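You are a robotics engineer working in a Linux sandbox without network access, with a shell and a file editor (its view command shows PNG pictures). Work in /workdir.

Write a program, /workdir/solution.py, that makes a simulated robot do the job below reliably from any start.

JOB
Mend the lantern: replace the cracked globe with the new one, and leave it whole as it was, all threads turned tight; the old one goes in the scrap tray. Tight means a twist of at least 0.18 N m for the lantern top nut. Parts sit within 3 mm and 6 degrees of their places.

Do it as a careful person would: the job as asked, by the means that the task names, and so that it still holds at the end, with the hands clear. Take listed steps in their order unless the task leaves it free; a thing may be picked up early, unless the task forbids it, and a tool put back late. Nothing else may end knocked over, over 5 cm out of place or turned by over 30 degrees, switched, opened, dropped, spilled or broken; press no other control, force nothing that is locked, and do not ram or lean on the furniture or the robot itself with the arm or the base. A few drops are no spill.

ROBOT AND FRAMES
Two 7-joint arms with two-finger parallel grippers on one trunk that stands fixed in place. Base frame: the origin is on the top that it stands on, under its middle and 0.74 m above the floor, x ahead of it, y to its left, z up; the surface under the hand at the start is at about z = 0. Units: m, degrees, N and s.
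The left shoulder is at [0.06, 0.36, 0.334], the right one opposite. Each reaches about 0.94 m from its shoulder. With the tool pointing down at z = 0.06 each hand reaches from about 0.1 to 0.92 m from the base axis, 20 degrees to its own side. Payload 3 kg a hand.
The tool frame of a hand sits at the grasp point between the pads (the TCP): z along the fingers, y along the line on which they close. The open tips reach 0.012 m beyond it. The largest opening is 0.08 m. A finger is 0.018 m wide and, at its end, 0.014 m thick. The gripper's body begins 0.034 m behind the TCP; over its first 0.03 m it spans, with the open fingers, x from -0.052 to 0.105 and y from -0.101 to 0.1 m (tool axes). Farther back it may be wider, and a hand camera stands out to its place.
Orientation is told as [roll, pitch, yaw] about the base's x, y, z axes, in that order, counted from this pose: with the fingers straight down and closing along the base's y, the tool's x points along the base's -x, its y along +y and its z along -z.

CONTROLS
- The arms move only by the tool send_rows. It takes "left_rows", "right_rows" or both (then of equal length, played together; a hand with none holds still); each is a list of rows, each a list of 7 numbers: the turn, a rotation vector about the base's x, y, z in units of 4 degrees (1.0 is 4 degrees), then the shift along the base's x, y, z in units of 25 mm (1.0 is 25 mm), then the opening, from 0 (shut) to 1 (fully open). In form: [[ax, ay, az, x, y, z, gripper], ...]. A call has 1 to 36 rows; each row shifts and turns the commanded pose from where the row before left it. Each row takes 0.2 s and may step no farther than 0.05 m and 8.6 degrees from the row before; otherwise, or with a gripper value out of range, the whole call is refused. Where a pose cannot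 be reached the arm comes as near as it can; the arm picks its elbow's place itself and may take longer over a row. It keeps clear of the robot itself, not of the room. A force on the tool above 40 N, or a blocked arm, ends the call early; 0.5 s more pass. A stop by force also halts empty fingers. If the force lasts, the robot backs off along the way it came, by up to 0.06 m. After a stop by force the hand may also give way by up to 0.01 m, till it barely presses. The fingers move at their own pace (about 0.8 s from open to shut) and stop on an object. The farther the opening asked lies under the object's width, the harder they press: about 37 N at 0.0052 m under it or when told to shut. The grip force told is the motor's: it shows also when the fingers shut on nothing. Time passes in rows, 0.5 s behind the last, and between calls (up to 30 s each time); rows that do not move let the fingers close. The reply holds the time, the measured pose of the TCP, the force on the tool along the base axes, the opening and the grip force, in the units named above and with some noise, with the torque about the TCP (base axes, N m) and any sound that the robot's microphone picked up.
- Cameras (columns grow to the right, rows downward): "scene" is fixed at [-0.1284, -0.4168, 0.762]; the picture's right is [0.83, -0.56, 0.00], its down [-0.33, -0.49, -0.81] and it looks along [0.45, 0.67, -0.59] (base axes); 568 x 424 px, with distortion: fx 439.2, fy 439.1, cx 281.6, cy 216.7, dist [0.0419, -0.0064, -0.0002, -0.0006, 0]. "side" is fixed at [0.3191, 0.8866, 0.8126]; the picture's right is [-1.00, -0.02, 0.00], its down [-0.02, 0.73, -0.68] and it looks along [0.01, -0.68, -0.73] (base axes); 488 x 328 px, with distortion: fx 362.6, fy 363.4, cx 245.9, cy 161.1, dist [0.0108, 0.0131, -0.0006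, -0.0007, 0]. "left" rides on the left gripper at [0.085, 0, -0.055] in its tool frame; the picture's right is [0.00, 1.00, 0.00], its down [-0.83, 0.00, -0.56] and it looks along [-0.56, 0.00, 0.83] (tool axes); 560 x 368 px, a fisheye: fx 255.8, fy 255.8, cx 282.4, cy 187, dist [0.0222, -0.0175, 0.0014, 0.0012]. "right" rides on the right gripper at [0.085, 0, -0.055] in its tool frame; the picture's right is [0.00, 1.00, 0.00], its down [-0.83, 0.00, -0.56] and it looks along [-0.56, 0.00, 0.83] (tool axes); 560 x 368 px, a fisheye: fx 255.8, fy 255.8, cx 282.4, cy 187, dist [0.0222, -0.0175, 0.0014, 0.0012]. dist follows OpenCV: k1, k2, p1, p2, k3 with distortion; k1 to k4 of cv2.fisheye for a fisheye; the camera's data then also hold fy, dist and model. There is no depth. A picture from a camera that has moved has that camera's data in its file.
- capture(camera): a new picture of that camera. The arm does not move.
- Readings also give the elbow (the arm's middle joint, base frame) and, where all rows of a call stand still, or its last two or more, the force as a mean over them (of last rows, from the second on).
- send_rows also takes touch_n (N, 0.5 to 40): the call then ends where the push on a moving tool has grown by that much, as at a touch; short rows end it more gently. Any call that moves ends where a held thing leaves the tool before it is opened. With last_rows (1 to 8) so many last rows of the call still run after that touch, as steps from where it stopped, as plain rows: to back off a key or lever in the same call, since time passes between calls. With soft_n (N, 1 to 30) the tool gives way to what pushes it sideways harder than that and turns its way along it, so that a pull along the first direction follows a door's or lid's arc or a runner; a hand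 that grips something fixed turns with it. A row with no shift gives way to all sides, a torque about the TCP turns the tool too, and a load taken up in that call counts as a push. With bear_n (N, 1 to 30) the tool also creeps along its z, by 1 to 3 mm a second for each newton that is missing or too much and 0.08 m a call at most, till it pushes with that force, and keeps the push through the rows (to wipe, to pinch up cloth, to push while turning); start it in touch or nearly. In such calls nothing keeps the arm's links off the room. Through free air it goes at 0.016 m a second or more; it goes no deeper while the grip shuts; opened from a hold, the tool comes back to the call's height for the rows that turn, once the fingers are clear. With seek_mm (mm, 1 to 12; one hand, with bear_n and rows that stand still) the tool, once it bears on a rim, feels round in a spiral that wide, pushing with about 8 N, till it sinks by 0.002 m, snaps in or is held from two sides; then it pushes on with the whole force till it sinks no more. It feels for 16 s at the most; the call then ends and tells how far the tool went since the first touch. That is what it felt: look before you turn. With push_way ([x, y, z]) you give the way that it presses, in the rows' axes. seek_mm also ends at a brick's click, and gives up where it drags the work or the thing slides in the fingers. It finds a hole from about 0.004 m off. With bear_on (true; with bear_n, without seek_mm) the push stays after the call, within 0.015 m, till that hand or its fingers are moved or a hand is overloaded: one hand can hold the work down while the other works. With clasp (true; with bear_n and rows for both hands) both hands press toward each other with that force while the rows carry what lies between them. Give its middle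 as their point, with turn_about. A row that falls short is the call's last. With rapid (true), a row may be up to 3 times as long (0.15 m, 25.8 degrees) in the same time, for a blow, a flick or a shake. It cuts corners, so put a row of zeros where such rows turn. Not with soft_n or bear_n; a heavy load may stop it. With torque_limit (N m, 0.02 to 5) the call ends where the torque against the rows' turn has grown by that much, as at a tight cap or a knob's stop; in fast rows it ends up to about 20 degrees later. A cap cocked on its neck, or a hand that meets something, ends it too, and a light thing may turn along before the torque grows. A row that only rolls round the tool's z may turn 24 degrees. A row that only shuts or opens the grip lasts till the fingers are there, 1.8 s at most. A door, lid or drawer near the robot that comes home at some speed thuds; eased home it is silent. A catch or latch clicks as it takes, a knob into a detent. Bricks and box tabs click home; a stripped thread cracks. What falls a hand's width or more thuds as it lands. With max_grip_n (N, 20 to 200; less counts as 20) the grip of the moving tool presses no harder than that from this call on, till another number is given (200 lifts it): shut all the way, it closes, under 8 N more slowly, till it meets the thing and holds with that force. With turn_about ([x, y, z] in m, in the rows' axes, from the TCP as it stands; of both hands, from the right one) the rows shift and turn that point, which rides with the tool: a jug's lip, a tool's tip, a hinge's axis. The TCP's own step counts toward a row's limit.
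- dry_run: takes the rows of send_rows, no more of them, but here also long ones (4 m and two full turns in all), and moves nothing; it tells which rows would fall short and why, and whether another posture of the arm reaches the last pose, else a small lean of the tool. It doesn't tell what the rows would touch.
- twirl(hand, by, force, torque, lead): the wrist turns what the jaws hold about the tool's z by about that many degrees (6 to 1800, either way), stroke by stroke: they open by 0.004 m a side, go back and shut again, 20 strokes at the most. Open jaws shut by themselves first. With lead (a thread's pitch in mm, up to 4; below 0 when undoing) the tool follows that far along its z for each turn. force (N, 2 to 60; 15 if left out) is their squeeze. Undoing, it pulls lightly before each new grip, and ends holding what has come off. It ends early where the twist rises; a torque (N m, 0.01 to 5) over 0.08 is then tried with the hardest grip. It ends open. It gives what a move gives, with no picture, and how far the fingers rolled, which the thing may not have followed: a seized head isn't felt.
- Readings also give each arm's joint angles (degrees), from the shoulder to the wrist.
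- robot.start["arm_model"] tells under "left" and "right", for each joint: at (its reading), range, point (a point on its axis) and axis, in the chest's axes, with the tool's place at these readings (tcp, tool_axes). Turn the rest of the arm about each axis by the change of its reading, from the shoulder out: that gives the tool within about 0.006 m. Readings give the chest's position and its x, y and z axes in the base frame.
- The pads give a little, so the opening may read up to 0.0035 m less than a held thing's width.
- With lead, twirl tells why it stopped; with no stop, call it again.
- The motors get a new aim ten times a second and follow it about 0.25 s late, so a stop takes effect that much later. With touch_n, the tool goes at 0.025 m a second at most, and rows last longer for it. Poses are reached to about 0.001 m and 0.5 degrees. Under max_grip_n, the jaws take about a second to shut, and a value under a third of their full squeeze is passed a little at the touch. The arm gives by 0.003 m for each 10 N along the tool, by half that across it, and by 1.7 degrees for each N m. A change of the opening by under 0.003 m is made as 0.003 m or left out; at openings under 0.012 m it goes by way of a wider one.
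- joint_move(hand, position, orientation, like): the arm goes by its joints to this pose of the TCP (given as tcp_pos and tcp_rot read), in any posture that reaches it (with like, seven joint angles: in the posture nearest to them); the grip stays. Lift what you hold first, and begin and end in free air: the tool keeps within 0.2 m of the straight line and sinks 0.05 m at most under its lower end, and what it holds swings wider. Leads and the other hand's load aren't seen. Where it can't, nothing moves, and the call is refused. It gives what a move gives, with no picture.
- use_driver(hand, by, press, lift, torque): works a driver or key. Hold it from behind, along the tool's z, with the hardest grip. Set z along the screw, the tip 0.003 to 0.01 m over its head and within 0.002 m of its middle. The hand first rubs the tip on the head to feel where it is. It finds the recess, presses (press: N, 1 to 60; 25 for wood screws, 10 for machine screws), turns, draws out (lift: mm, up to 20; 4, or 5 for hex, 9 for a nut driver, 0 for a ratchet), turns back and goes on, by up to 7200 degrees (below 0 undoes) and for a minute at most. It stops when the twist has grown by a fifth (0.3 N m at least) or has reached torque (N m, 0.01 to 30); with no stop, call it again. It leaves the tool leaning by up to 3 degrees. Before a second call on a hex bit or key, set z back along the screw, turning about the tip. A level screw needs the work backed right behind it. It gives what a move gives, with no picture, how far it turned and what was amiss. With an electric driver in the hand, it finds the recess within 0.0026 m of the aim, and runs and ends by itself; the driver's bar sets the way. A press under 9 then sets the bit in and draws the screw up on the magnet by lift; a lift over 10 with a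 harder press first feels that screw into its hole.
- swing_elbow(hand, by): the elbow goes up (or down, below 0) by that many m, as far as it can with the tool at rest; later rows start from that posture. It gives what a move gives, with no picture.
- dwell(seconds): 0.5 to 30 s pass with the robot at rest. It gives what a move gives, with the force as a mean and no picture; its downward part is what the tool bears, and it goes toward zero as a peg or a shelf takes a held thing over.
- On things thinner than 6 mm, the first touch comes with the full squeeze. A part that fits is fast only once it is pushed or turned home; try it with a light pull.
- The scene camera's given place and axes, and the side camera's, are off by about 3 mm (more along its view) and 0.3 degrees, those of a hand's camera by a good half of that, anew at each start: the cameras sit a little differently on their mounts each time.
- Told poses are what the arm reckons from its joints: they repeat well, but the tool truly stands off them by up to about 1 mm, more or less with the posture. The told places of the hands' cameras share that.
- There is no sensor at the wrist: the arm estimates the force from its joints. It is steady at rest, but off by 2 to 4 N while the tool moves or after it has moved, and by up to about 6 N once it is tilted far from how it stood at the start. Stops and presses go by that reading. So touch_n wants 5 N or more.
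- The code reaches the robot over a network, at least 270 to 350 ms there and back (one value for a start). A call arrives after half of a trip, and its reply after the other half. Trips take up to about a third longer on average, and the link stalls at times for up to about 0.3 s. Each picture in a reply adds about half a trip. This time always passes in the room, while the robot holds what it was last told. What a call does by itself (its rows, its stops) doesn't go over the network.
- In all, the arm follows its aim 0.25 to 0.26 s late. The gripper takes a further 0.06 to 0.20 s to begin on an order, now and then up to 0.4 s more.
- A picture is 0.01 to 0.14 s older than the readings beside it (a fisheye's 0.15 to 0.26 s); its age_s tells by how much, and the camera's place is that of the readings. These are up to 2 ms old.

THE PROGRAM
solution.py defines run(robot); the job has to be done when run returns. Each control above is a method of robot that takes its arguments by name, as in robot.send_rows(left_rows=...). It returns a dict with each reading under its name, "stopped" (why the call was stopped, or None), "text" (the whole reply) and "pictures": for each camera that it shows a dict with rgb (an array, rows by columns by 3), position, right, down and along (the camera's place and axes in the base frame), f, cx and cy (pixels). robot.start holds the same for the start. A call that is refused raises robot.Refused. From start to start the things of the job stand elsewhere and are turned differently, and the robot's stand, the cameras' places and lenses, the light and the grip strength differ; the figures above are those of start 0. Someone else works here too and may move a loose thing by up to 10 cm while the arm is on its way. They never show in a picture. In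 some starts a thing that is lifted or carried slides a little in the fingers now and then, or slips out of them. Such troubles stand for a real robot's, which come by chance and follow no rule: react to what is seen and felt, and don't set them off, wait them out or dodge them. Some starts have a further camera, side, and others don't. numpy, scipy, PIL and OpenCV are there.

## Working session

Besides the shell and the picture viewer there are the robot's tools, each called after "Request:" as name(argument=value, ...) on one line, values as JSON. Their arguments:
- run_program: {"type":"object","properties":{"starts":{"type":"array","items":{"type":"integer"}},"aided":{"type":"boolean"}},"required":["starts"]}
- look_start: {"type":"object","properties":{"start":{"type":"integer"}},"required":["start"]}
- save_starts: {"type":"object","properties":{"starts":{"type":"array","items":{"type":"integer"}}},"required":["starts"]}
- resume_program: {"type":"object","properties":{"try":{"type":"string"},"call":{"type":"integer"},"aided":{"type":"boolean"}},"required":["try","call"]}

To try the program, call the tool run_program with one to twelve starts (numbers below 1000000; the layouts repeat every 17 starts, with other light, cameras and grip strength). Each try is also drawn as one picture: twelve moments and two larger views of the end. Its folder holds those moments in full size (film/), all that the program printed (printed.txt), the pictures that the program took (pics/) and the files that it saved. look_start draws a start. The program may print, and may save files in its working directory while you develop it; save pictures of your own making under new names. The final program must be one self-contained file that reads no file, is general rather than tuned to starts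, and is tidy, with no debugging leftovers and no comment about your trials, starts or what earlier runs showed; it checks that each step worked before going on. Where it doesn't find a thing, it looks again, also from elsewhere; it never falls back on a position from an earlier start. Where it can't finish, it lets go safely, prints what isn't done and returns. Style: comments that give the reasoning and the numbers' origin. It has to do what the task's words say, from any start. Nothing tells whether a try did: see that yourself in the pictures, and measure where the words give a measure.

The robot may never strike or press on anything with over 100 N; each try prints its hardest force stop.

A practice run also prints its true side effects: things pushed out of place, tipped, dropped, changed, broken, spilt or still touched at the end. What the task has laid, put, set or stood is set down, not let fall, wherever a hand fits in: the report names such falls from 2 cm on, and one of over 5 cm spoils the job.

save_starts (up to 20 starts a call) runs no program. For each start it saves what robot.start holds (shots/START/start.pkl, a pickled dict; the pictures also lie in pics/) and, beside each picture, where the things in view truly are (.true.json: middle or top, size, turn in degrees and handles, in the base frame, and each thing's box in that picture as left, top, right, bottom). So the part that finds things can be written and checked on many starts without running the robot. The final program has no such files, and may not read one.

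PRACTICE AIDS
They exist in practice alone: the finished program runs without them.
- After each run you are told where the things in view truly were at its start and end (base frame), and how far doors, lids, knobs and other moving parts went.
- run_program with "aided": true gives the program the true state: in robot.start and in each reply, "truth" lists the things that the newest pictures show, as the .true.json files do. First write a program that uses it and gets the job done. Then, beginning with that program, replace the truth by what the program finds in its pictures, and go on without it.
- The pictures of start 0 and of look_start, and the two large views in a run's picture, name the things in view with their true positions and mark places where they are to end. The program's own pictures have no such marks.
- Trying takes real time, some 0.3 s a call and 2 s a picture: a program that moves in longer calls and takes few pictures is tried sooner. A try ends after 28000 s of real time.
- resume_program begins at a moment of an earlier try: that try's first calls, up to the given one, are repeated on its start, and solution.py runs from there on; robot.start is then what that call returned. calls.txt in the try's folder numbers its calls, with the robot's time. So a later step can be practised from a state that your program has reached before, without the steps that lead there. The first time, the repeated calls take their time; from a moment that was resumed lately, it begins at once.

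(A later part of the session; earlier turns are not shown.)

```bash
cd /workdir && cat src/b_vision.py
```

```text
class Mount:
    """How far a camera sits off its told place: a shift and a turn in its own axes."""

    def __init__(self):
        self.error = np.zeros(6)
        self.known = False


class View:
    """A picture with its camera; for a hand camera also the hand's (place, axes, opening)."""

    def __init__(self, picture, mount=None, hand=None):
        self.rgb = np.asarray(picture["rgb"], np.float32)
        self.told_place = np.array(picture["position"], float)
        told = np.column_stack([picture[k] for k in ("right", "down", "along")])
        self.told_axes = Rotation.from_matrix(told).as_matrix()
        self.focal = np.array([picture["f"], picture.get("fy", picture["f"])], float)
        self.centre = np.array([picture["cx"], picture["cy"]], float)
        self.dist = np.r_[np.array(picture.get("dist", ()), float), np.zeros(5)]
        self.fisheye = picture.get("model") == "fisheye"
        self.mount, self.hand = mount or Mount(), hand
        self.colours = self.slopes = None

    def pose(self, nudge=0.0):
        error = self.mount.error + nudge
        return self.told_place + self.told_axes @ error[:3], self.told_axes @ turn(error[3:])

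    def project(self, points, nudge=0.0):
        """Pixels of points in the base frame; far off the picture for those behind the camera."""
        place, axes = self.pose(nudge)
        x, y, z = np.moveaxis((points - place) @ axes, -1, 0)
        k = self.dist
        if self.fisheye:
            r = np.maximum(np.hypot(x, y), 1e-9)
            angle = np.minimum(np.arctan2(r, z), 1.5)
            a = angle * angle
            scale = angle * (1 + a * (k[0] + a * (k[1] + a * (k[2] + a * k[3])))) / r
            u, v = x * scale, y * scale
        else:
            z = np.maximum(z, 0.5 * np.hypot(x, y) + 1e-6)
            x, y = x / z, y / z
            a = x * x + y * y
            scale = 1 + a * (k[0] + a * (k[1] + a * k[4]))
            u = x * scale + 2 * k[2] * x * y + k[3] * (a + 2 * x * x)
            v = y * scale + k[2] * (a + 2 * y * y) + 2 * k[3] * x * y
        return np.stack([u, v], -1) * self.focal + self.centre

    def shows(self, pixels, border=3):
        """Which pixels lie in the picture (a fisheye's is black beyond 62 degrees)."""
        rows, columns = self.rgb.shape[:2]
        u, v = pixels[..., 0], pixels[..., 1]
        inside = (u > border) & (u < columns - 1 - border) & (v > border) & (v < rows - 1 - border)
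        if self.fisheye:
            inside &= np.linalg.norm(pixels - self.centre, axis=-1) < 0.5 * columns - 8 - border
        return inside

    def behind_hand(self, points):
        """Which points the hand itself hides or holds between its pads."""
        if self.hand is None:
            return np.zeros(points.shape[:-1], bool)
        tcp, axes, opening = self.hand
        eye = (self.pose()[0] - tcp) @ axes
        way = (points - tcp) @ axes - eye
        way = np.where(np.abs(way) < 1e-9, 1e-9, way)
        half = opening / 2
        boxes = [((-24 * MM, -0.11, -0.1), (24 * MM, 0.11, -32 * MM))]
        for side in (-1, 1):   # pad and shank of each finger, 1.5 mm too large all round
            boxes.append(((-10.5 * MM, side * (half - 1.5 * MM), -7 * MM),
                          (10.5 * MM, side * (half + 17 * MM), 13.5 * MM)))
            boxes.append(((-12 * MM, side * (half + 6 * MM), -34 * MM),
                          (12 * MM, side * (half + 30 * MM), -2 * MM)))
        hidden = np.zeros(points.shape[:-1], bool)
        for corners in boxes:
            a, b = ((np.array(corner) - eye) / way for corner in corners)
            enter, leave = np.minimum(a, b).max(-1), np.maximum(a, b).min(-1)
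            hidden |= (enter < leave) & (enter < 1) & (leave > 0)
        return hidden

    def visible(self, points, bodies=()):
        """Which points are in the picture and hidden neither by the hand nor by these bodies."""
        seen = self.shows(self.project(points)) & ~self.behind_hand(points)
        way = self.pose()[0] - points
        steps = (0.7 + 150 * np.linspace(0, 1, 60) ** 2) * MM
        sight = points[:, None] + steps[:, None] * way[:, None]
        for body in bodies:
            if not body.shape.clear:
                r, z = body.cylindrical(sight)
                seen &= ~((r < body.shape.radius_at(z) - 0.15 * MM) & (r > body.shape.bore)).any(1)
        return seen


def sample(image, pixels, how=cv2.INTER_LINEAR):
    """The image's values at an array of pixels."""
    flat = pixels.reshape(-1, 2).astype(np.float32)
    count = len(flat)
    flat = np.concatenate([flat, np.zeros((1000 - count % 1000, 2), np.float32)]).reshape(-1, 1000, 2)
    values = cv2.remap(image, flat, None, how, borderMode=cv2.BORDER_REPLICATE)
    return values.reshape((-1,) + image.shape[2:])[:count].reshape(pixels.shape[:-1] + image.shape[2:])


def outline_points(view, body, bodies=(), spacing=3.0):
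    """Points on the body's visible edges, about `spacing` pixels apart: their places, the
    edges' directions, and for pale lines their width in pixels (0 for plain edges)."""
    shape, axes = body.shape, axes_along(body.axis)
    eye = (view.pose()[0] - body.foot) @ axes
    per_metre = view.focal[0] / np.linalg.norm(eye - [0, 0, shape.height / 2])
    points, ways, widths = [], [], []
    circles = [(r, z, 0.0) for r, z in shape.rims] + [(r, z, 2.4 * MM * per_metre) for r, z in shape.lines]
    for r, z, width in circles:
        a = np.linspace(0, 2 * np.pi, int(np.clip(2 * np.pi * r * per_metre / spacing, 12, 120)), False)
        points.append(np.column_stack([r * np.cos(a), r * np.sin(a), np.full_like(a, z)]))
        ways.append(np.column_stack([-np.sin(a), np.cos(a), 0 * a]))
        widths.append(np.full_like(a, width))
    aside = np.hypot(eye[0], eye[1])
    for r, low, high in shape.walls:
        if aside > 1.5 * r:
            length = (high - low) * per_metre * aside / np.linalg.norm(eye - [0, 0, high])
            z = np.linspace(low, high, int(np.clip(length / spacing, 2, 40)))
            for a in np.arctan2(eye[1], eye[0]) + np.arccos(r / aside) * np.array([-1, 1]):
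                points.append(np.column_stack([0 * z + r * np.cos(a), 0 * z + r * np.sin(a), z]))
                ways.append(np.tile(UP, (len(z), 1)))
                widths.append(0 * z)
    points = body.foot + np.concatenate(points) @ axes.T
    seen = view.visible(points, [body, *bodies])
    return points[seen], (np.concatenate(ways) @ axes.T)[seen], np.concatenate(widths)[seen]


def in_picture(view, points, ways):
    """The pixels of points on an edge, and the edge's directions in the picture."""
    pixels = view.project(points)
    along = view.project(points + 0.1 * MM * ways) - pixels
    return pixels, along / np.maximum(np.linalg.norm(along, axis=1, keepdims=True), 1e-9)


def find_edges(view, points, ways, widths, reach):
    """Search across each expected edge, `reach` pixels to either side.

    Gives the pixels found, the directions searched in, and the contrast there (grey levels).
    """
    pixels, along = in_picture(view, points, ways)
    across = along[:, ::-1] * [-1, 1]
    step = 0.5
    offsets = np.arange(-reach - 6, reach + 6.1, step)
    line = pixels[:, None] + offsets[:, None] * across[:, None]
    profile = sum(sample(view.rgb, line + s * along[:, None], cv2.INTER_CUBIC) for s in (-1, 0, 1)) / 3
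    # Both filters are scaled so that a sharp step or line gives about its own contrast.
    response = 4 * np.linalg.norm(ndimage.gaussian_filter1d(profile, 0.7 / step, 1, order=1), axis=2)
    for width in np.unique(widths[widths > 0]):
        sigma = max(0.9, 0.45 * width) / step
        ridge = -ndimage.gaussian_filter1d(profile[widths == width] @ [0.5, 0.4, 0.1], sigma, 1, order=2)
        response[widths == width] = 3 * sigma ** 2 * np.maximum(ridge, 0)
    peaks = np.zeros_like(response)
    inner = response[:, 1:-1]
    peaks[:, 1:-1] = inner * ((inner >= response[:, :-2]) & (inner > response[:, 2:]))
    # A near edge is preferred to a stronger one farther off.
    worth = np.sqrt(peaks) * np.exp(-(offsets / reach) ** 2) * (np.abs(offsets) <= reach)
    best = np.clip(worth.argmax(1), 1, len(offsets) - 2)
    index = np.arange(len(points))
    before, top, after = (response[index, best + i] for i in (-1, 0, 1))
    between = np.clip(0.5 * (before - after) / np.minimum(before - 2 * top + after, -1e-6), -0.5, 0.5)
    found = pixels + (offsets[best] + step * between)[:, None] * across
    return found, across, top * (worth[index, best] > 0)


class Fit:
    """What a fit gave: the bodies, the share of their visible edges found in place, how many
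    edge points there were, and the pose's standard deviations."""

    def __init__(self, bodies, share, count, spread):
        self.bodies, self.body = bodies, bodies[0]
        self.share, self.count, self.spread = share, count, spread

    @property
    def weight(self):
        """The evidence for it: among clutter a wrong fit finds some 40 % of its edges by chance."""
        return (self.share - 0.4) * np.sqrt(self.count) * (self.count > 50)

    def sure(self, share=0.55):
        return self.share > share and self.count > 30


def fit(views, bodies, slack, frame=np.eye(3), others=(), reaches=(8, 4, 2.5, 2), mount=None):
    """Move the bodies, as one, until their edges lie on those in the views.

    slack: how far they may shift along (m) and turn about (radians) the frame's axes, as
    standard deviations. With a mount given, the camera's error is solved for as well.
    """
    # The task gives the mount's error as about 1.6 mm (more along the view) and 0.17 degrees.
    camera_slack = [2 * MM, 2 * MM, 3 * MM, 0.004, 0.004, 0.004] if mount else [0] * 6
    slack = np.r_[slack, camera_slack].astype(float)
    free = np.flatnonzero(slack > 0)
    pivot = bodies[0].middle
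    total = np.r_[np.zeros(6), mount.error if mount else np.zeros(6)]

    def moved(points, change):
        return pivot + frame @ change[:3] + (points - pivot) @ turn(frame @ change[3:6]).T

    for reach in reaches:
        edges = []
        for view in views:
            parts = [outline_points(view, body, [*bodies, *others]) for body in bodies]
            points, ways, widths = (np.concatenate(x) for x in zip(*parts))
            if len(points):
                edges.append((view, points, *find_edges(view, points, ways, widths, reach)))
        if not edges:
            return Fit(bodies, 0.0, 0, slack)

        def misses(change):
            return np.concatenate([((view.project(moved(points, change), change[6:]) - found) * across).sum(1)
                                   for view, points, found, across, _ in edges])

        contrast = np.concatenate([edge[4] for edge in edges])
        trust = np.clip((contrast - 3) / 9, 0, 1)   # grain alone gives some 3 grey levels
        change = np.zeros(12)
        miss = misses(change)
        slopes = np.column_stack([(misses(1e-5 * np.eye(12)[i]) - miss) / 1e-5 for i in free])
        for scale in reach * np.array([0.8, 0.5, 0.35, 0.25, 0.25]):
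            # Neighbouring points err alike, so each counts as good to 0.7 px only.
            weight = trust / (1 + ((miss + slopes @ change[free]) / scale) ** 2) ** 2 / 0.7 ** 2
            normal = slopes.T @ (weight[:, None] * slopes) + np.diag(slack[free] ** -2.0)
            change[free] = -np.linalg.solve(normal, slopes.T @ (weight * miss) + total[free] / slack[free] ** 2)
        miss = miss + slopes @ change[free]
        bodies = [Body(b.shape, moved(b.foot, change), turn(frame @ change[3:6]) @ b.axis) for b in bodies]
        pivot = bodies[0].middle
        total += change
        if mount:
            mount.error = total[6:].copy()
    spread = np.zeros(12)
    spread[free] = np.sqrt(np.diag(np.linalg.inv(normal)))
    return Fit(bodies, np.mean((np.abs(miss) < 0.8) & (contrast > 6)), len(miss), spread)


def best_fit(views, bodies, slack, shifts, **options):
    """An edge can settle on its neighbour's, so the fit is begun from several places, until
    one finds 70 % of the edges (a right fit finds 60 to 95 %, a wrong one under 40 %)."""
    best = None
    for shift in shifts:
        found = fit(views, [body.shifted(shift) for body in bodies], slack, **options)
        if best is None or found.share > best.share:
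            best = found
        if best.share > 0.7:
            break
    return best


def scan(views, body, others=()):
    """Slide a body over the table, up to 36 mm each way, to where most of its outline lies on edges
    that run the right way. Gives that share and the body there, as a start for a fit."""
    steps = np.arange(-12, 13) * 3 * MM
    shifts = np.stack(np.meshgrid(steps, steps, [0.0]), -1).reshape(-1, 3)
    votes = [np.zeros((len(shifts), 20))]   # so that a handful of points cannot win
    for view in views:
        if view.slopes is None:
            u, v = (ndimage.gaussian_filter(view.rgb, (0.8, 0.8, 0), order=o) for o in ((0, 1, 0), (1, 0, 0)))
            view.slopes = cv2.GaussianBlur(np.dstack([(u * u - v * v).sum(2), (2 * u * v).sum(2)]), (0, 0), 1.0)
        points, ways, _ = outline_points(view, body, others, spacing=5.0)
        if len(points):
            x, y = in_picture(view, points, ways)[1].T
            slopes = sample(view.slopes, view.project(points + shifts[:, None]))
            across = slopes[..., 0] * (y * y - x * x) - slopes[..., 1] * 2 * x * y
            votes.append(np.sqrt(np.clip(across / 16, 0, 1)))   # full marks at 4 grey levels per pixel
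    shares = np.hstack(votes).mean(1)
    return shares.max(), body.shifted(shifts[shares.argmax()])
```

```bash
cd /workdir && cat src/c_search.py
```

```text
def ramp(value, start, end):
    """0 at start, 1 at end, linear between."""
    return np.clip((value - start) / (end - start), 0, 1).astype(np.float32)


def colours(view):
    """Maps (0 to 1) of what each pixel looks like.

    Colours are taken as log(red/green) and log(blue/green) against the blue table in the same
    picture, which cancels shade, exposure and colour cast. The table scatters by about 0.03;
    teal lies near (-0.4, -0.15), yellow near (0.35, -1), grey near (0.2, -0.15), the sooty
    globe near (0.4, -0.35) and glass seen through both walls near (0.07, -0.1).
    """
    if view.colours is None:
        logs = np.log(cv2.GaussianBlur(view.rgb, (0, 0), 1.0) + 4)
        red, blue, bright = logs[..., 0] - logs[..., 1], logs[..., 2] - logs[..., 1], logs[..., 1]
        top = np.stack(np.meshgrid(np.arange(0.1, 0.8, 0.01), np.arange(-0.5, 0.5, 0.01), [0.0]), -1)
        pixels = view.project(top.reshape(-1, 3))
        u, v = pixels[view.shows(pixels)].astype(int).T
        usual = np.column_stack([red[v, u], blue[v, u], bright[v, u]])
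        usual = usual[(usual[:, 1] - usual[:, 0] > 0.15) & (usual[:, 0] > -0.45) & (usual[:, 1] > 0.02)]
        table = np.median(usual, 0) if len(usual) > 30 else (-0.2, 0.15, 4.8)
        red, blue, bright = red - table[0], blue - table[1], bright - table[2]
        # A pale line: bright against both sides, in whichever direction it runs.
        grey = np.log(view.rgb @ np.float32([0.5, 0.4, 0.1]) + 4)
        xx, yy, xy = (ndimage.gaussian_filter(grey, 1.2, order=o) for o in ((0, 2), (2, 0), (1, 1)))
        ridge = np.hypot((xx - yy) / 2, xy) - (xx + yy) / 2
        bluish = ramp(red, 0.14, 0.10) * ramp(red, -0.16, -0.12) * ramp(bright, -0.9, -0.6)
        view.colours = {
            "table": bluish * ramp(np.abs(blue - 0.025), 0.10, 0.07) * ramp(red, 0.09, 0.06),
            "teal": ramp(red, -0.08, -0.16) * ramp(blue, -0.02, -0.07),
            "yellow": ramp(blue, -0.4, -0.55) * ramp(red, 0.05, 0.15) * ramp(red + 0.5 * blue, 0.25, 0.1),
            "grey": ramp(red, 0.08, 0.13) * ramp(red, 0.38, 0.3) * ramp(blue, -0.36, -0.28),
            "soot": ramp(red, 0.1, 0.2) * ramp(blue, -0.08, -0.15) * ramp(bright, 0.1, -0.15),
            "glass": bluish * ramp(blue, -0.03, -0.06) * ramp(bright, -0.1, 0.05),
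            "line": ramp(ridge, 0.004, 0.016) * cv2.erode(bluish, np.ones((3, 3))),
        }
    return view.colours


class Plan:
    """A square grid on the table, for looking at pictures as if from straight above."""

    def __init__(self, centre=(0.4, 0.0), half=0.65, cell=2.5 * MM):
        steps = np.arange(-half, half + cell / 2, cell)
        self.cell = cell
        self.xy = np.stack(np.meshgrid(centre[0] + steps, centre[1] + steps, indexing="ij"), -1)

    def points(self, height):
        return np.concatenate([self.xy, np.full_like(self.xy[..., :1], height)], -1)

    def lay_out(self, view, cue, height):
        """The cue as it lies on the level plane at this height, and where that plane shows."""
        pixels = view.project(self.points(height))
        shown = view.shows(pixels)
        return sample(colours(view)[cue], pixels) * shown, shown.astype(np.float32)

    def ring_mean(self, image, inner, outer):
        """For each cell, the image's mean between two radii round it."""
        steps = np.arange(-int(outer / self.cell) - 1, int(outer / self.cell) + 2) * self.cell
        radius = np.hypot(*np.meshgrid(steps, steps))
        kernel = ramp(radius, outer + self.cell / 2, outer - self.cell / 2)
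        if inner > 0:
            kernel *= ramp(radius, inner - self.cell / 2, inner + self.cell / 2)
        return cv2.filter2D(image, -1, kernel / kernel.sum(), borderType=cv2.BORDER_CONSTANT)

    def score(self, views, pattern):
        """How well each cell matches a pattern of (cue, height, inner, outer radius, weight).

        The better half of the views that show a cell count, so a thing may be hidden in some.
        """
        scores = []
        for view in views:
            total, laid = 0.0, {}
            for cue, height, inner, outer, weight in pattern:
                if (cue, height) not in laid:
                    laid[cue, height] = self.lay_out(view, cue, height)
                total = total + weight * self.ring_mean(laid[cue, height][0], inner, outer)
            shown = np.min([shown for _, shown in laid.values()], 0)
            scores.append(np.where(shown > 0, total, -9.0))
        scores = -np.sort(-np.array(scores), 0)
        counted = np.maximum(((scores > -9).sum(0) + 1) // 2, 1)
        return np.take_along_axis(np.cumsum(scores, 0), counted[None] - 1, 0)[0] / counted

    def peaks(self, score, least, most=4):
        """The best places as (score, point on the table), at least 25 mm apart."""
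        score, found = score.copy(), []
        while len(found) < most and score.max() > least:
            cell = np.unravel_index(score.argmax(), score.shape)
            found.append((score[cell], np.r_[self.xy[cell], 0.0]))
            score[np.linalg.norm(self.xy - self.xy[cell], axis=-1) < 25 * MM] = -9
        return found


def find_tray(views):
    """The middle of the scrap tray (yellow, 150 x 130 mm, its rim 30 mm high), or None. At the
    rim's height every view shows it whole, with some outer wall added on the near side; what
    most views agree on is the rim's rectangle."""
    plan = Plan()
    laid = [plan.lay_out(view, "yellow", 0.03) for view in views]
    agreed = sum(image for image, _ in laid) > 0.55 * np.maximum(sum(shown for _, shown in laid), 1)
    labels, count = ndimage.label(ndimage.binary_fill_holes(ndimage.binary_opening(agreed, iterations=2)))
    best, least = None, 0.05
    for label in range(1, count + 1):
        (x, y), sides, _ = cv2.minAreaRect(plan.xy[labels == label].astype(np.float32))
        misfit = abs(max(sides) - 0.15) + abs(min(sides) - 0.13)
        if misfit < least:
            best, least = np.array([x, y, 0.0]), misfit
    return best


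class Room:
    """Where the space over the table is free, by carving: whatever a camera sees the bare
    table through is empty, and the rest, up to TALLEST, counts as solid."""

    CELL = 0.0125
    TALLEST = 0.28   # the leaflet, the tallest thing on the table, is 0.265 m high

    def __init__(self):
        self.corner = np.array([-0.2, -0.75, 2 * MM])
        shape = (96, 121, 32)
        self.points = self.corner + self.CELL * np.stack(np.indices(shape), -1)
        self.solid = self.points[..., 2] < self.TALLEST
        self.gaps = None

    def carve(self, view):
        table = cv2.erode(colours(view)["table"], np.ones((3, 3)))
        points = self.points[self.solid]
        pixels = view.project(points)
        empty = view.shows(pixels) & (sample(table, pixels) > 0.8)
        empty[empty] = ~view.behind_hand(points[empty])
        self.solid[self.solid] = ~empty
        self.gaps = None

    def forget(self, middle, radius):
        """Clear the column over a thing that is kept track of by itself."""
        self.solid[np.linalg.norm(self.points[..., :2] - middle[:2], axis=-1) < radius] = False
        self.gaps = None

    def gap(self, points):
        """The distance from these points to anything solid."""
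        if self.gaps is None:
            # Things stand on the table and overhang their foot by 45 degrees and 50 mm at
            # most (a plant's leaves); what floats beyond is only space that no picture covered.
            standing = self.solid & ndimage.binary_dilation(self.solid[..., 0], iterations=4)[..., None]
            for layer in range(1, standing.shape[2]):
                standing[..., layer] &= ndimage.binary_dilation(standing[..., layer - 1], np.ones((3, 3)))
            self.gaps = (ndimage.distance_transform_edt(~standing) - 0.5) * self.CELL
        cells = np.moveaxis((points - self.corner) / self.CELL, -1, 0)
        above = np.maximum(points[..., 2] - self.points[0, 0, -1, 2], 0)
        return ndimage.map_coordinates(self.gaps, cells, order=1, mode="nearest") + above
```

```bash
cd /workdir && cat src/d_arm.py src/e_bench.py
```

```text
class Unfinished(Exception):
    """A step did not work."""


class NoWay(Unfinished):
    """The arm cannot get there without coming too near something."""


class Hopeless(Exception):
    """Trying again would not help."""


def hand_spheres(opening):
    """The hand and flange as spheres (x, y, z, radius in the tool's frame): the task's
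    figures, filled in from pictures of one hand taken with the other. All but the fingers'
    are some 5 mm too large, because spheres leave a box's corners bare."""
    half = opening / 2 / MM
    spheres = [(-40, 0, -50, 24), (-40, 0, -75, 24), (90, 0, -60, 30), (55, 0, -75, 20),   # cameras
               (0, 0, -120, 53), (0, 0, -160, 55), (0, 65, -150, 43), (0, 0, -210, 59), (0, 0, -255, 59)]
    spheres += [(0, y, -56, 27) for y in range(-80, 81, 20)] + [(0, y, -88, 39) for y in range(-78, 79, 26)]
    for side in (-1, 1):
        spheres += [(0, side * (half + 7), 3, 9), (0, side * (half + 17), -18, 12)]
    return np.array(spheres, float) * MM


class Arm:
    """One arm: its readings, its kinematics and its moves. A pose is (place, axes)."""

    def __init__(self, robot, readings, side):
        self.robot, self.readings, self.side = robot, readings, side
        self.mount = Mount()
        self.asked = 0.08   # the opening last asked for
        self.aim = self.pose   # the commanded pose, which each row moves on from
        model = readings["arm_model"][side]
        chest, axes = np.array(readings["chest position"]), np.array(readings["chest axes"]).T
        self.rest, self.limits = np.radians(model["at"]), np.radians(model["range"])
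        self.pivots = chest + np.array(model["point"]) @ axes.T
        self.hinges = np.array([unit(axes @ axis) for axis in np.array(model["axis"])])
        self.rest_tcp = chest + axes @ model["tcp"]
        self.rest_axes = Rotation.from_matrix(axes @ np.array(model["tool_axes"]).T).as_matrix()
        self.shoulder = self.pivots[1]
        # The two arms' joints count in mirrored senses. "Twist" is the hand's heading against
        # the arm's own; the last joint allows some 165 degrees to either side of mid_twist.
        self.sense = np.sign(self.hinges[0, 2])
        self.mid_twist = -self.sense * np.degrees(self.limits[6].mean())

    def reading(self, name):
        return np.array(self.readings[f"{self.side}_{name}"], float)

    @property
    def tcp(self):
        return self.reading("tcp_pos")

    @property
    def axes(self):
        return Rotation.from_euler("xyz", self.reading("tcp_rot"), degrees=True).as_matrix() @ FINGERS_DOWN

    @property
    def pose(self):
        return self.tcp, self.axes

    @property
    def opening(self):
        return float(self.reading("grip_width"))

    @property
    def joints(self):
        return np.radians(self.reading("joint angles"))

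    def bearing(self, place):
        return heading_of(place - self.shoulder)

    def twist(self, place, axes):
        """A pose's twist; of its two values near the last joint's ends, the hand's own if it is there."""
        twist = heading_of(axes[:, 1]) - 90 - self.bearing(place)
        here = degrees_between(axes[:, 1], self.axes[:, 1]) < 3
        near = self.mid_twist + here * 0.5 * (-self.sense * np.degrees(self.joints[6]) - self.mid_twist)
        return (twist - near + 180) % 360 - 180 + near

    def headings(self, place):
        """The headings that the last joint allows the hand at a place, 15 degrees apart."""
        return self.bearing(place) + self.mid_twist + np.arange(-135, 136, 15)

    def forward(self, joints):
        """The TCP, its axes, and each joint's point and axis at these joint angles."""
        axes, shift = np.eye(3), np.zeros(3)
        pivots, hinges = np.empty((7, 3)), np.empty((7, 3))
        for i in range(7):
            pivots[i], hinges[i] = axes @ self.pivots[i] + shift, axes @ self.hinges[i]
            axes = axes @ turn(self.hinges[i] * (joints[i] - self.rest[i]))
            shift = pivots[i] - axes @ self.pivots[i]
        return axes @ self.rest_tcp + shift, axes @ self.rest_axes, pivots, hinges

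    def inverse(self, place, axes, joints=None):
        """Joint angles for a pose, by damped steps from the given ones or from elbow up, and
        the least room left to a joint's end in degrees (-1 if the pose is not reached)."""
        if joints is None:
            joints = np.radians([self.sense * self.bearing(place), 15, 0, 110, 0, 55,
                                 -self.sense * self.twist(place, axes)])
        for _ in range(25):
            tcp, reached, pivots, hinges = self.forward(joints)
            miss = np.r_[place - tcp, 0.3 * turn_between(reached, axes)]
            if np.linalg.norm(miss) < MM:
                return joints, np.degrees(np.abs(self.limits - joints[:, None]).min())
            jacobian = np.vstack([np.cross(hinges, tcp - pivots).T, 0.3 * hinges.T])
            step = jacobian.T @ np.linalg.solve(jacobian @ jacobian.T + 2e-4 * np.eye(6), miss)
            joints = np.clip(joints + step * min(1, 0.4 / np.abs(step).max()), *self.limits.T)
        return joints, -1.0

    def link_spheres(self, joints, whole=False):
        """The wrist and forearm, or the whole arm, as spheres, by the links' width in pictures."""
        _, _, pivots, _ = self.forward(joints)
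        shoulder, elbow, wrist = pivots[1], pivots[3], pivots[5]
        middles = list(np.linspace(wrist, elbow, 5))
        if whole:
            middles += [*np.linspace(elbow, shoulder, 5), *np.linspace(shoulder, shoulder * [1, 1, 0.4], 5)]
        return np.column_stack([middles, np.full(len(middles), 0.08)])

    def call(self, control, **arguments):
        try:
            reply = getattr(self.robot, control)(**arguments)
        except self.robot.Refused as refusal:
            raise Unfinished(f"the robot refused {control}: {refusal}") from refusal
        self.readings.update({k: v for k, v in reply.items() if k.startswith(("left_", "right_"))})
        self.aim = self.pose
        return reply

    def look(self):
        picture = self.robot.capture(camera=self.side)["pictures"][self.side]
        return View(picture, self.mount, (self.tcp, self.axes, self.opening))

    def way(self, poses, step=0.035, swing=8.0):
        """Poses in steps of at most `step` m and `swing` degrees along straight lines through
        the given ones. The hand turns about the vertical the way its last joint allows."""
        way = [poses[0]]
        for (a, from_axes), (b, to_axes) in zip(poses, poses[1:]):
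            veer = (self.bearing(b) - self.bearing(a) + 180) % 360 - 180
            spin = np.radians(self.twist(b, to_axes) - self.twist(a, from_axes) + veer) * UP
            if degrees_between(from_axes[:, 0], to_axes[:, 0]) + degrees_between(from_axes[:, 1], to_axes[:, 1]) < 20:
                spin = 0 * UP
            tip = turn_between(from_axes, turn(-spin) @ to_axes)
            count = int(np.ceil(max(np.linalg.norm(b - a) / step, 1e-3,
                                    np.degrees(np.linalg.norm(spin) + np.linalg.norm(tip)) / swing)))
            way += [(a + share * (b - a), turn(share * spin) @ turn(share * tip) @ from_axes)
                    for share in np.arange(1, count + 1) / count]
        return way

    def rows(self, way):
        return [[float(x) for x in (*np.degrees(turn_between(r, s)) / 4, *(b - a) / 0.025, self.asked / 0.08)]
                for (a, r), (b, s) in zip(way, way[1:])]

    def still(self, count):
        return [[0.0] * 6 + [self.asked / 0.08]] * count

    def send(self, rows, pressing=False, **options):
        """Play rows, 36 to a call; gives why they were stopped, or None."""
        for first in range(0, len(rows), 36):
            part, (place, axes) = rows[first:first + 36], self.aim
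            reply = self.call("send_rows", **{f"{self.side}_rows": part}, **options)
            if reply["stopped"] or "out of reach" in reply["text"]:
                # The measured pose is now the commanded one.
                return (reply["stopped"] or "out of reach").split(";")[0].split(": ")[-1]
            for row in np.array(part):
                place, axes = place + 0.025 * row[3:6], turn(np.radians(4 * row[:3])) @ axes
            # The hand lands some 0.3 mm to any side of the commanded pose, anew with each move,
            # so a reading corrects the reckoning only in part; under a load, not at all.
            share = 0.0 if pressing else 0.2 if np.linalg.norm(self.tcp - place) < 3 * MM else 1.0
            self.aim = place + share * (self.tcp - place), turn(share * turn_between(axes, self.axes)) @ axes
        return None

    def can_follow(self, way):
        """Whether the robot, which also keeps clear of itself, would get all along this way."""
        every = int(np.ceil(len(way) / 35))
        rows = self.rows(way[:-1:every] + way[-1:])
        return "fall short" not in self.robot.dry_run(**{f"{self.side}_rows": rows})["text"]

    def move(self, place=None, axes=None, step=0.035, swing=8.0, **options):
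        goal = (self.aim[0] if place is None else place, self.aim[1] if axes is None else axes)
        return self.send(self.rows(self.way([self.aim, goal], step, swing)), **options)

    def grip(self, opening, force=None):
        self.asked = float(np.clip(opening, 0, 0.08))
        self.send(self.still(1), **({"max_grip_n": force} if force else {}))

    def bear(self, force, degrees=0.0, rise=0.0):
        """Press straight down with about this force while the hand turns (anticlockwise from
        above) and rises with a thread. Arm and pads are a spring of some 0.4 mm per N."""
        shift = self.tcp[2] + rise - 0.4 * MM * force - self.aim[0][2]
        count = int(np.ceil(max(abs(degrees) / 8, abs(shift) / (3 * MM), 1)))
        return self.send([[0, 0, degrees / count / 4, 0, 0, shift / count / 0.025, self.asked / 0.08]] * count, True)

    def change_posture(self, joints):
        """Go to these joint angles through free air; gives whether the robot could."""
        place, axes, _, _ = self.forward(joints)
        angles = Rotation.from_matrix(axes @ FINGERS_DOWN).as_euler("xyz", degrees=True)
        try:
            return not self.call("joint_move", hand=self.side, position=place.tolist(), orientation=angles.tolist(),
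                                 like=np.degrees(joints).tolist())["stopped"]
        except Unfinished:
            return False

    def raise_elbow(self):
        """Moves draw the elbow sideways, little by little; the plans count on it being up."""
        _, _, pivots, _ = self.forward(self.joints)
        sideways = unit(np.cross(pivots[5] - self.shoulder, UP))
        if abs((pivots[3] - self.shoulder) @ sideways) > 0.05:
            self.call("swing_elbow", hand=self.side, by=0.2)
class Bench:
    """What stands where, and how the working arm gets about without touching it."""

    def __init__(self, robot):
        readings = dict(robot.start)
        self.robot = robot
        self.arm, self.other = Arm(robot, readings, "left"), Arm(robot, readings, "right")
        self.room = Room()
        self.things = {}      # name: Body, of everything that is not in the hand
        self.stack = []       # the names of the parts on the lantern, bottom to top
        self.askew = False    # the top one is not surely in its seat, and must come off again
        self.missing = None   # the name of a thing that is not where it was
        self.held = None      # the name of the part in the hand
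        self.in_hand = None   # its Body in the tool's frame
        self.held_width = 0.0
        self.chosen = []      # the poses that the present step has chosen
        self.shunned = []     # those of steps that went wrong

    @property
    def load(self):
        return self.in_hand.carried_to(*self.arm.pose)

    def bodies(self, *but):
        return [body for name, body in self.things.items() if name not in but]

    def clearance(self, poses, joints, opening, ignore=()):
        """The least gap that the hand, its load and the forearm keep to anything else."""
        hand = hand_spheres(opening)
        if self.held:
            hull = self.in_hand.hull()
            hand = np.vstack([hand, np.column_stack([hull, np.zeros(len(hull))])])
        spheres = np.vstack([np.column_stack([place + hand[:, :3] @ axes.T, hand[:, 3]]) for place, axes in poses]
                            + [self.arm.link_spheres(angles) for angles in joints])
        middles, radii = spheres[:, :3], spheres[:, 3]
        others = self.other.link_spheres(self.other.joints, whole=True)
        gaps = [self.room.gap(middles),
                # The robot itself keeps its arms some 20 mm apart.
                (np.linalg.norm(middles[:, None] - others[:, :3], axis=-1) - others[:, 3] - 0.02).min(1),
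                np.where(radii > 12.5 * MM, middles[:, 2], 1.0)]   # only the fingers may go down to the table
        gaps += [body.gap(middles) for body in self.bodies(*ignore)]
        return (np.min(gaps, 0) - radii).min()

    def rate(self, pose, rise, opening, ignore=()):
        """How well the hand can come straight down to a pose from `rise` above it, from 0 to 2:
        by the room left in the joints (full marks at 25 degrees) and round the hand (at 40 mm).
        Below 0 if it will not do."""
        poses = [(pose[0] + share * rise * UP, pose[1]) for share in (0, 0.4, 1)]
        joints, margin = [None], 25.0
        for place, axes in poses:
            angles, room = self.arm.inverse(place, axes, joints[-1])
            joints.append(angles)
            margin = min(margin, room)
            if margin < 4:
                return -1.0
        gap = self.clearance(poses, joints[1:], opening, ignore)
        return margin / 25 + min(gap / 0.04, 1) if gap > 3 * MM else -1.0

    def routes(self, place, axes):
        """Ways to a pose, each as (up, across, down): across at the lowest height that keeps 20 mm
        from everything. Later ones go by a handy midway point, or lean their ups and downs
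        away from the other arm, whose shoulder overhangs its foot."""
        arm = self.arm
        start, start_axes = arm.aim
        midway = arm.shoulder + 0.45 * unit((start + place - 2 * arm.shoulder) * [1, 1, 0])
        midway_axes = turn(np.radians(arm.bearing(midway) + arm.mid_twist + 90 - heading_of(axes[:, 1])) * UP) @ axes

        def over(point, height, lean):
            away = (point - self.other.shoulder) * [1, 1, 0]
            return point + (height - point[2]) * (UP + lean * unit(away) * (np.linalg.norm(away) < 0.35))

        def gap(way):
            return self.clearance(way, [arm.inverse(*pose)[0] for pose in way[::3]], arm.opening)

        for lean, detour in [(0, False), (0.4, False), (0, True), (0.4, True), (1, False), (1, True)]:
            for height in np.arange(max(start[2], place[2]), 0.52, 0.025):
                ends = [(over(start, height, lean), start_axes), (over(place, height, lean), axes)]
                across = arm.way([ends[0], *[(np.r_[midway[:2], height], midway_axes)] * detour, ends[1]])
                if gap(across) > 0.02:
                    up, down = arm.way([arm.aim, ends[0]]), arm.way([ends[1], (place, axes)])
                    # Next to a thing there is little room to begin with; it only must not get less.
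                    if all(gap(leg) > min(gap(end) - MM, 5 * MM) for leg, end in ((up, up[:1]), (down, down[-1:]))):
                        yield up, across, down
                    break

    def go(self, place, axes, onward=None):
        """Go to a pose through free air, and make sure that the arm can go on from there to the
        place `onward`. Gives False, with the hand somewhere in free air, if it cannot.

        The elbow drifts on a long way, so the way is tried out and gone piece by piece."""
        arm = self.arm
        for up, across, down in self.routes(place, axes):
            pieces = [up] + [across[first:first + 19] for first in range(0, len(across) - 1, 18)] + [down]
            if not arm.can_follow(up + pieces[1][1:]):
                continue
            for piece in pieces:
                if piece is not up:
                    arm.raise_elbow()
                way = [arm.aim] + piece[1:]
                beyond = arm.way([way[-1], (onward, axes)])[1:] if piece is down and onward is not None else []
                moves = np.abs(np.array(arm.rows(way))[:, :6]).max() > 0.03
                if (moves or beyond) and piece is not up and not arm.can_follow(way + beyond):
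                    return False
                if moves:
                    close = piece is down and self.clearance(way, [], arm.opening) < 0.02
                    self.check(arm.send(arm.rows(way), **({"touch_n": 12} if close else {})))
            return True
        return False

    def hover(self, poses, rise, opening, ignore=()):
        """Bring the hand to `rise` above the best of these poses, and give that pose. Less
        turning counts as a little better, and each mishap in a like pose as clearly worse."""
        arm = self.arm

        def drawbacks(place, axes):
            mishaps = sum(np.linalg.norm(place - a) < 0.03 and np.linalg.norm(turn_between(axes, r)) < 0.45
                          for a, r in self.shunned)
            return abs(arm.twist(place, axes) - arm.twist(*arm.aim)) / 900 + 0.6 * mishaps

        worths = [self.rate(pose, rise, opening, ignore) for pose in poses]
        ranked = sorted((drawbacks(*poses[i]) - worth, i) for i, worth in enumerate(worths) if worth > 0)
        for _, i in ranked[:6]:
            place, axes = poses[i]
            self.chosen.append(poses[i])
            if self.go(place + rise * UP, axes, onward=place):
                return place, axes
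        raise NoWay(f"the {arm.side} hand finds no clear way to {np.round(poses[0][0], 2)}")

    def check(self, stopped, touch=False):
        """After a move: the load must still be held, and only an expected touch may have stopped it."""
        if self.held and ("left the tool" in (stopped or "") or self.arm.opening < self.held_width - 5 * MM):
            name, self.held = self.held, None
            self.things[name] = Body(PARTS[name].shape, self.load.middle * [1, 1, 0])
            self.missing = name
            raise Unfinished(f"the {name} slipped out of the fingers")
        if stopped and not (touch and "force" in stopped):
            raise Unfinished(f"the hand was stopped: {stopped}")

    def move(self, place=None, axes=None, **options):
        self.check(self.arm.move(place, axes, **options))

    def rise(self, height, step=0.01):
        self.move(self.arm.aim[0] + height * UP, step=step)

    def free_spots(self, radius, near):
        """Bare places on the table for a thing of this radius, the handiest first."""
        spots = Plan(near, 0.5, 0.02).points(0.0).reshape(-1, 3)
        low, high = (np.min([self.room.gap(points)] + [body.gap(points) for body in self.bodies()], 0)
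                     for points in (spots + 8 * MM * UP, spots + 0.12 * UP))
        reach, apart = (np.linalg.norm((spots - arm.shoulder)[:, :2], axis=1) for arm in (self.arm, self.other))
        # The open fingers want some 60 mm beside the thing, the palm and camera 160 mm round it,
        # and the wrist 300 mm from the other arm; the arm is at ease 0.42 to 0.62 m from its shoulder.
        cramped = np.maximum([0.06 + radius - low, 0.16 - high, 0.3 - apart, abs(reach - 0.52) - 0.1], 0).sum(0)
        cost = np.where(low > radius + 0.025, np.linalg.norm(spots - near, axis=1) + 4 * cramped, np.inf)
        for _ in range(12):
            if np.isfinite(cost.min()):
                spot = spots[cost.argmin()]
                cost[np.linalg.norm(spots - spot, axis=1) < 0.05] = np.inf
                yield spot

    def station(self, bearing, distance, height=0.38):
        """A pose high over the table with the camera looking down: so far from the shoulder, in
        a direction counted from straight ahead towards the other arm."""
        heading = self.arm.sense * bearing
        return self.arm.shoulder * [1, 1, 0] + distance * level(heading) + height * UP, tool_axes(heading, 27)

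    def change_arms(self):
        """Put the working arm away and take the other. Stretched up and back to its own side,
        an arm takes the least room from the other one."""
        self.go(*self.station(-15, 0.42, 0.42))
        if self.arm.tcp[2] < 0.35 or not any(self.arm.change_posture(np.radians([back, 20, 0, 30, 0, 130, 0]))
                                             for back in (-120, -90, -60)):
            raise NoWay(f"the {self.arm.side} arm cannot make way")
        self.arm, self.other = self.other, self.arm
        if self.arm.tcp[2] > 0.55 and not self.arm.change_posture(self.arm.inverse(*self.station(0, 0.45, 0.45))[0]):
            raise NoWay(f"the {self.arm.side} arm cannot come back")
```

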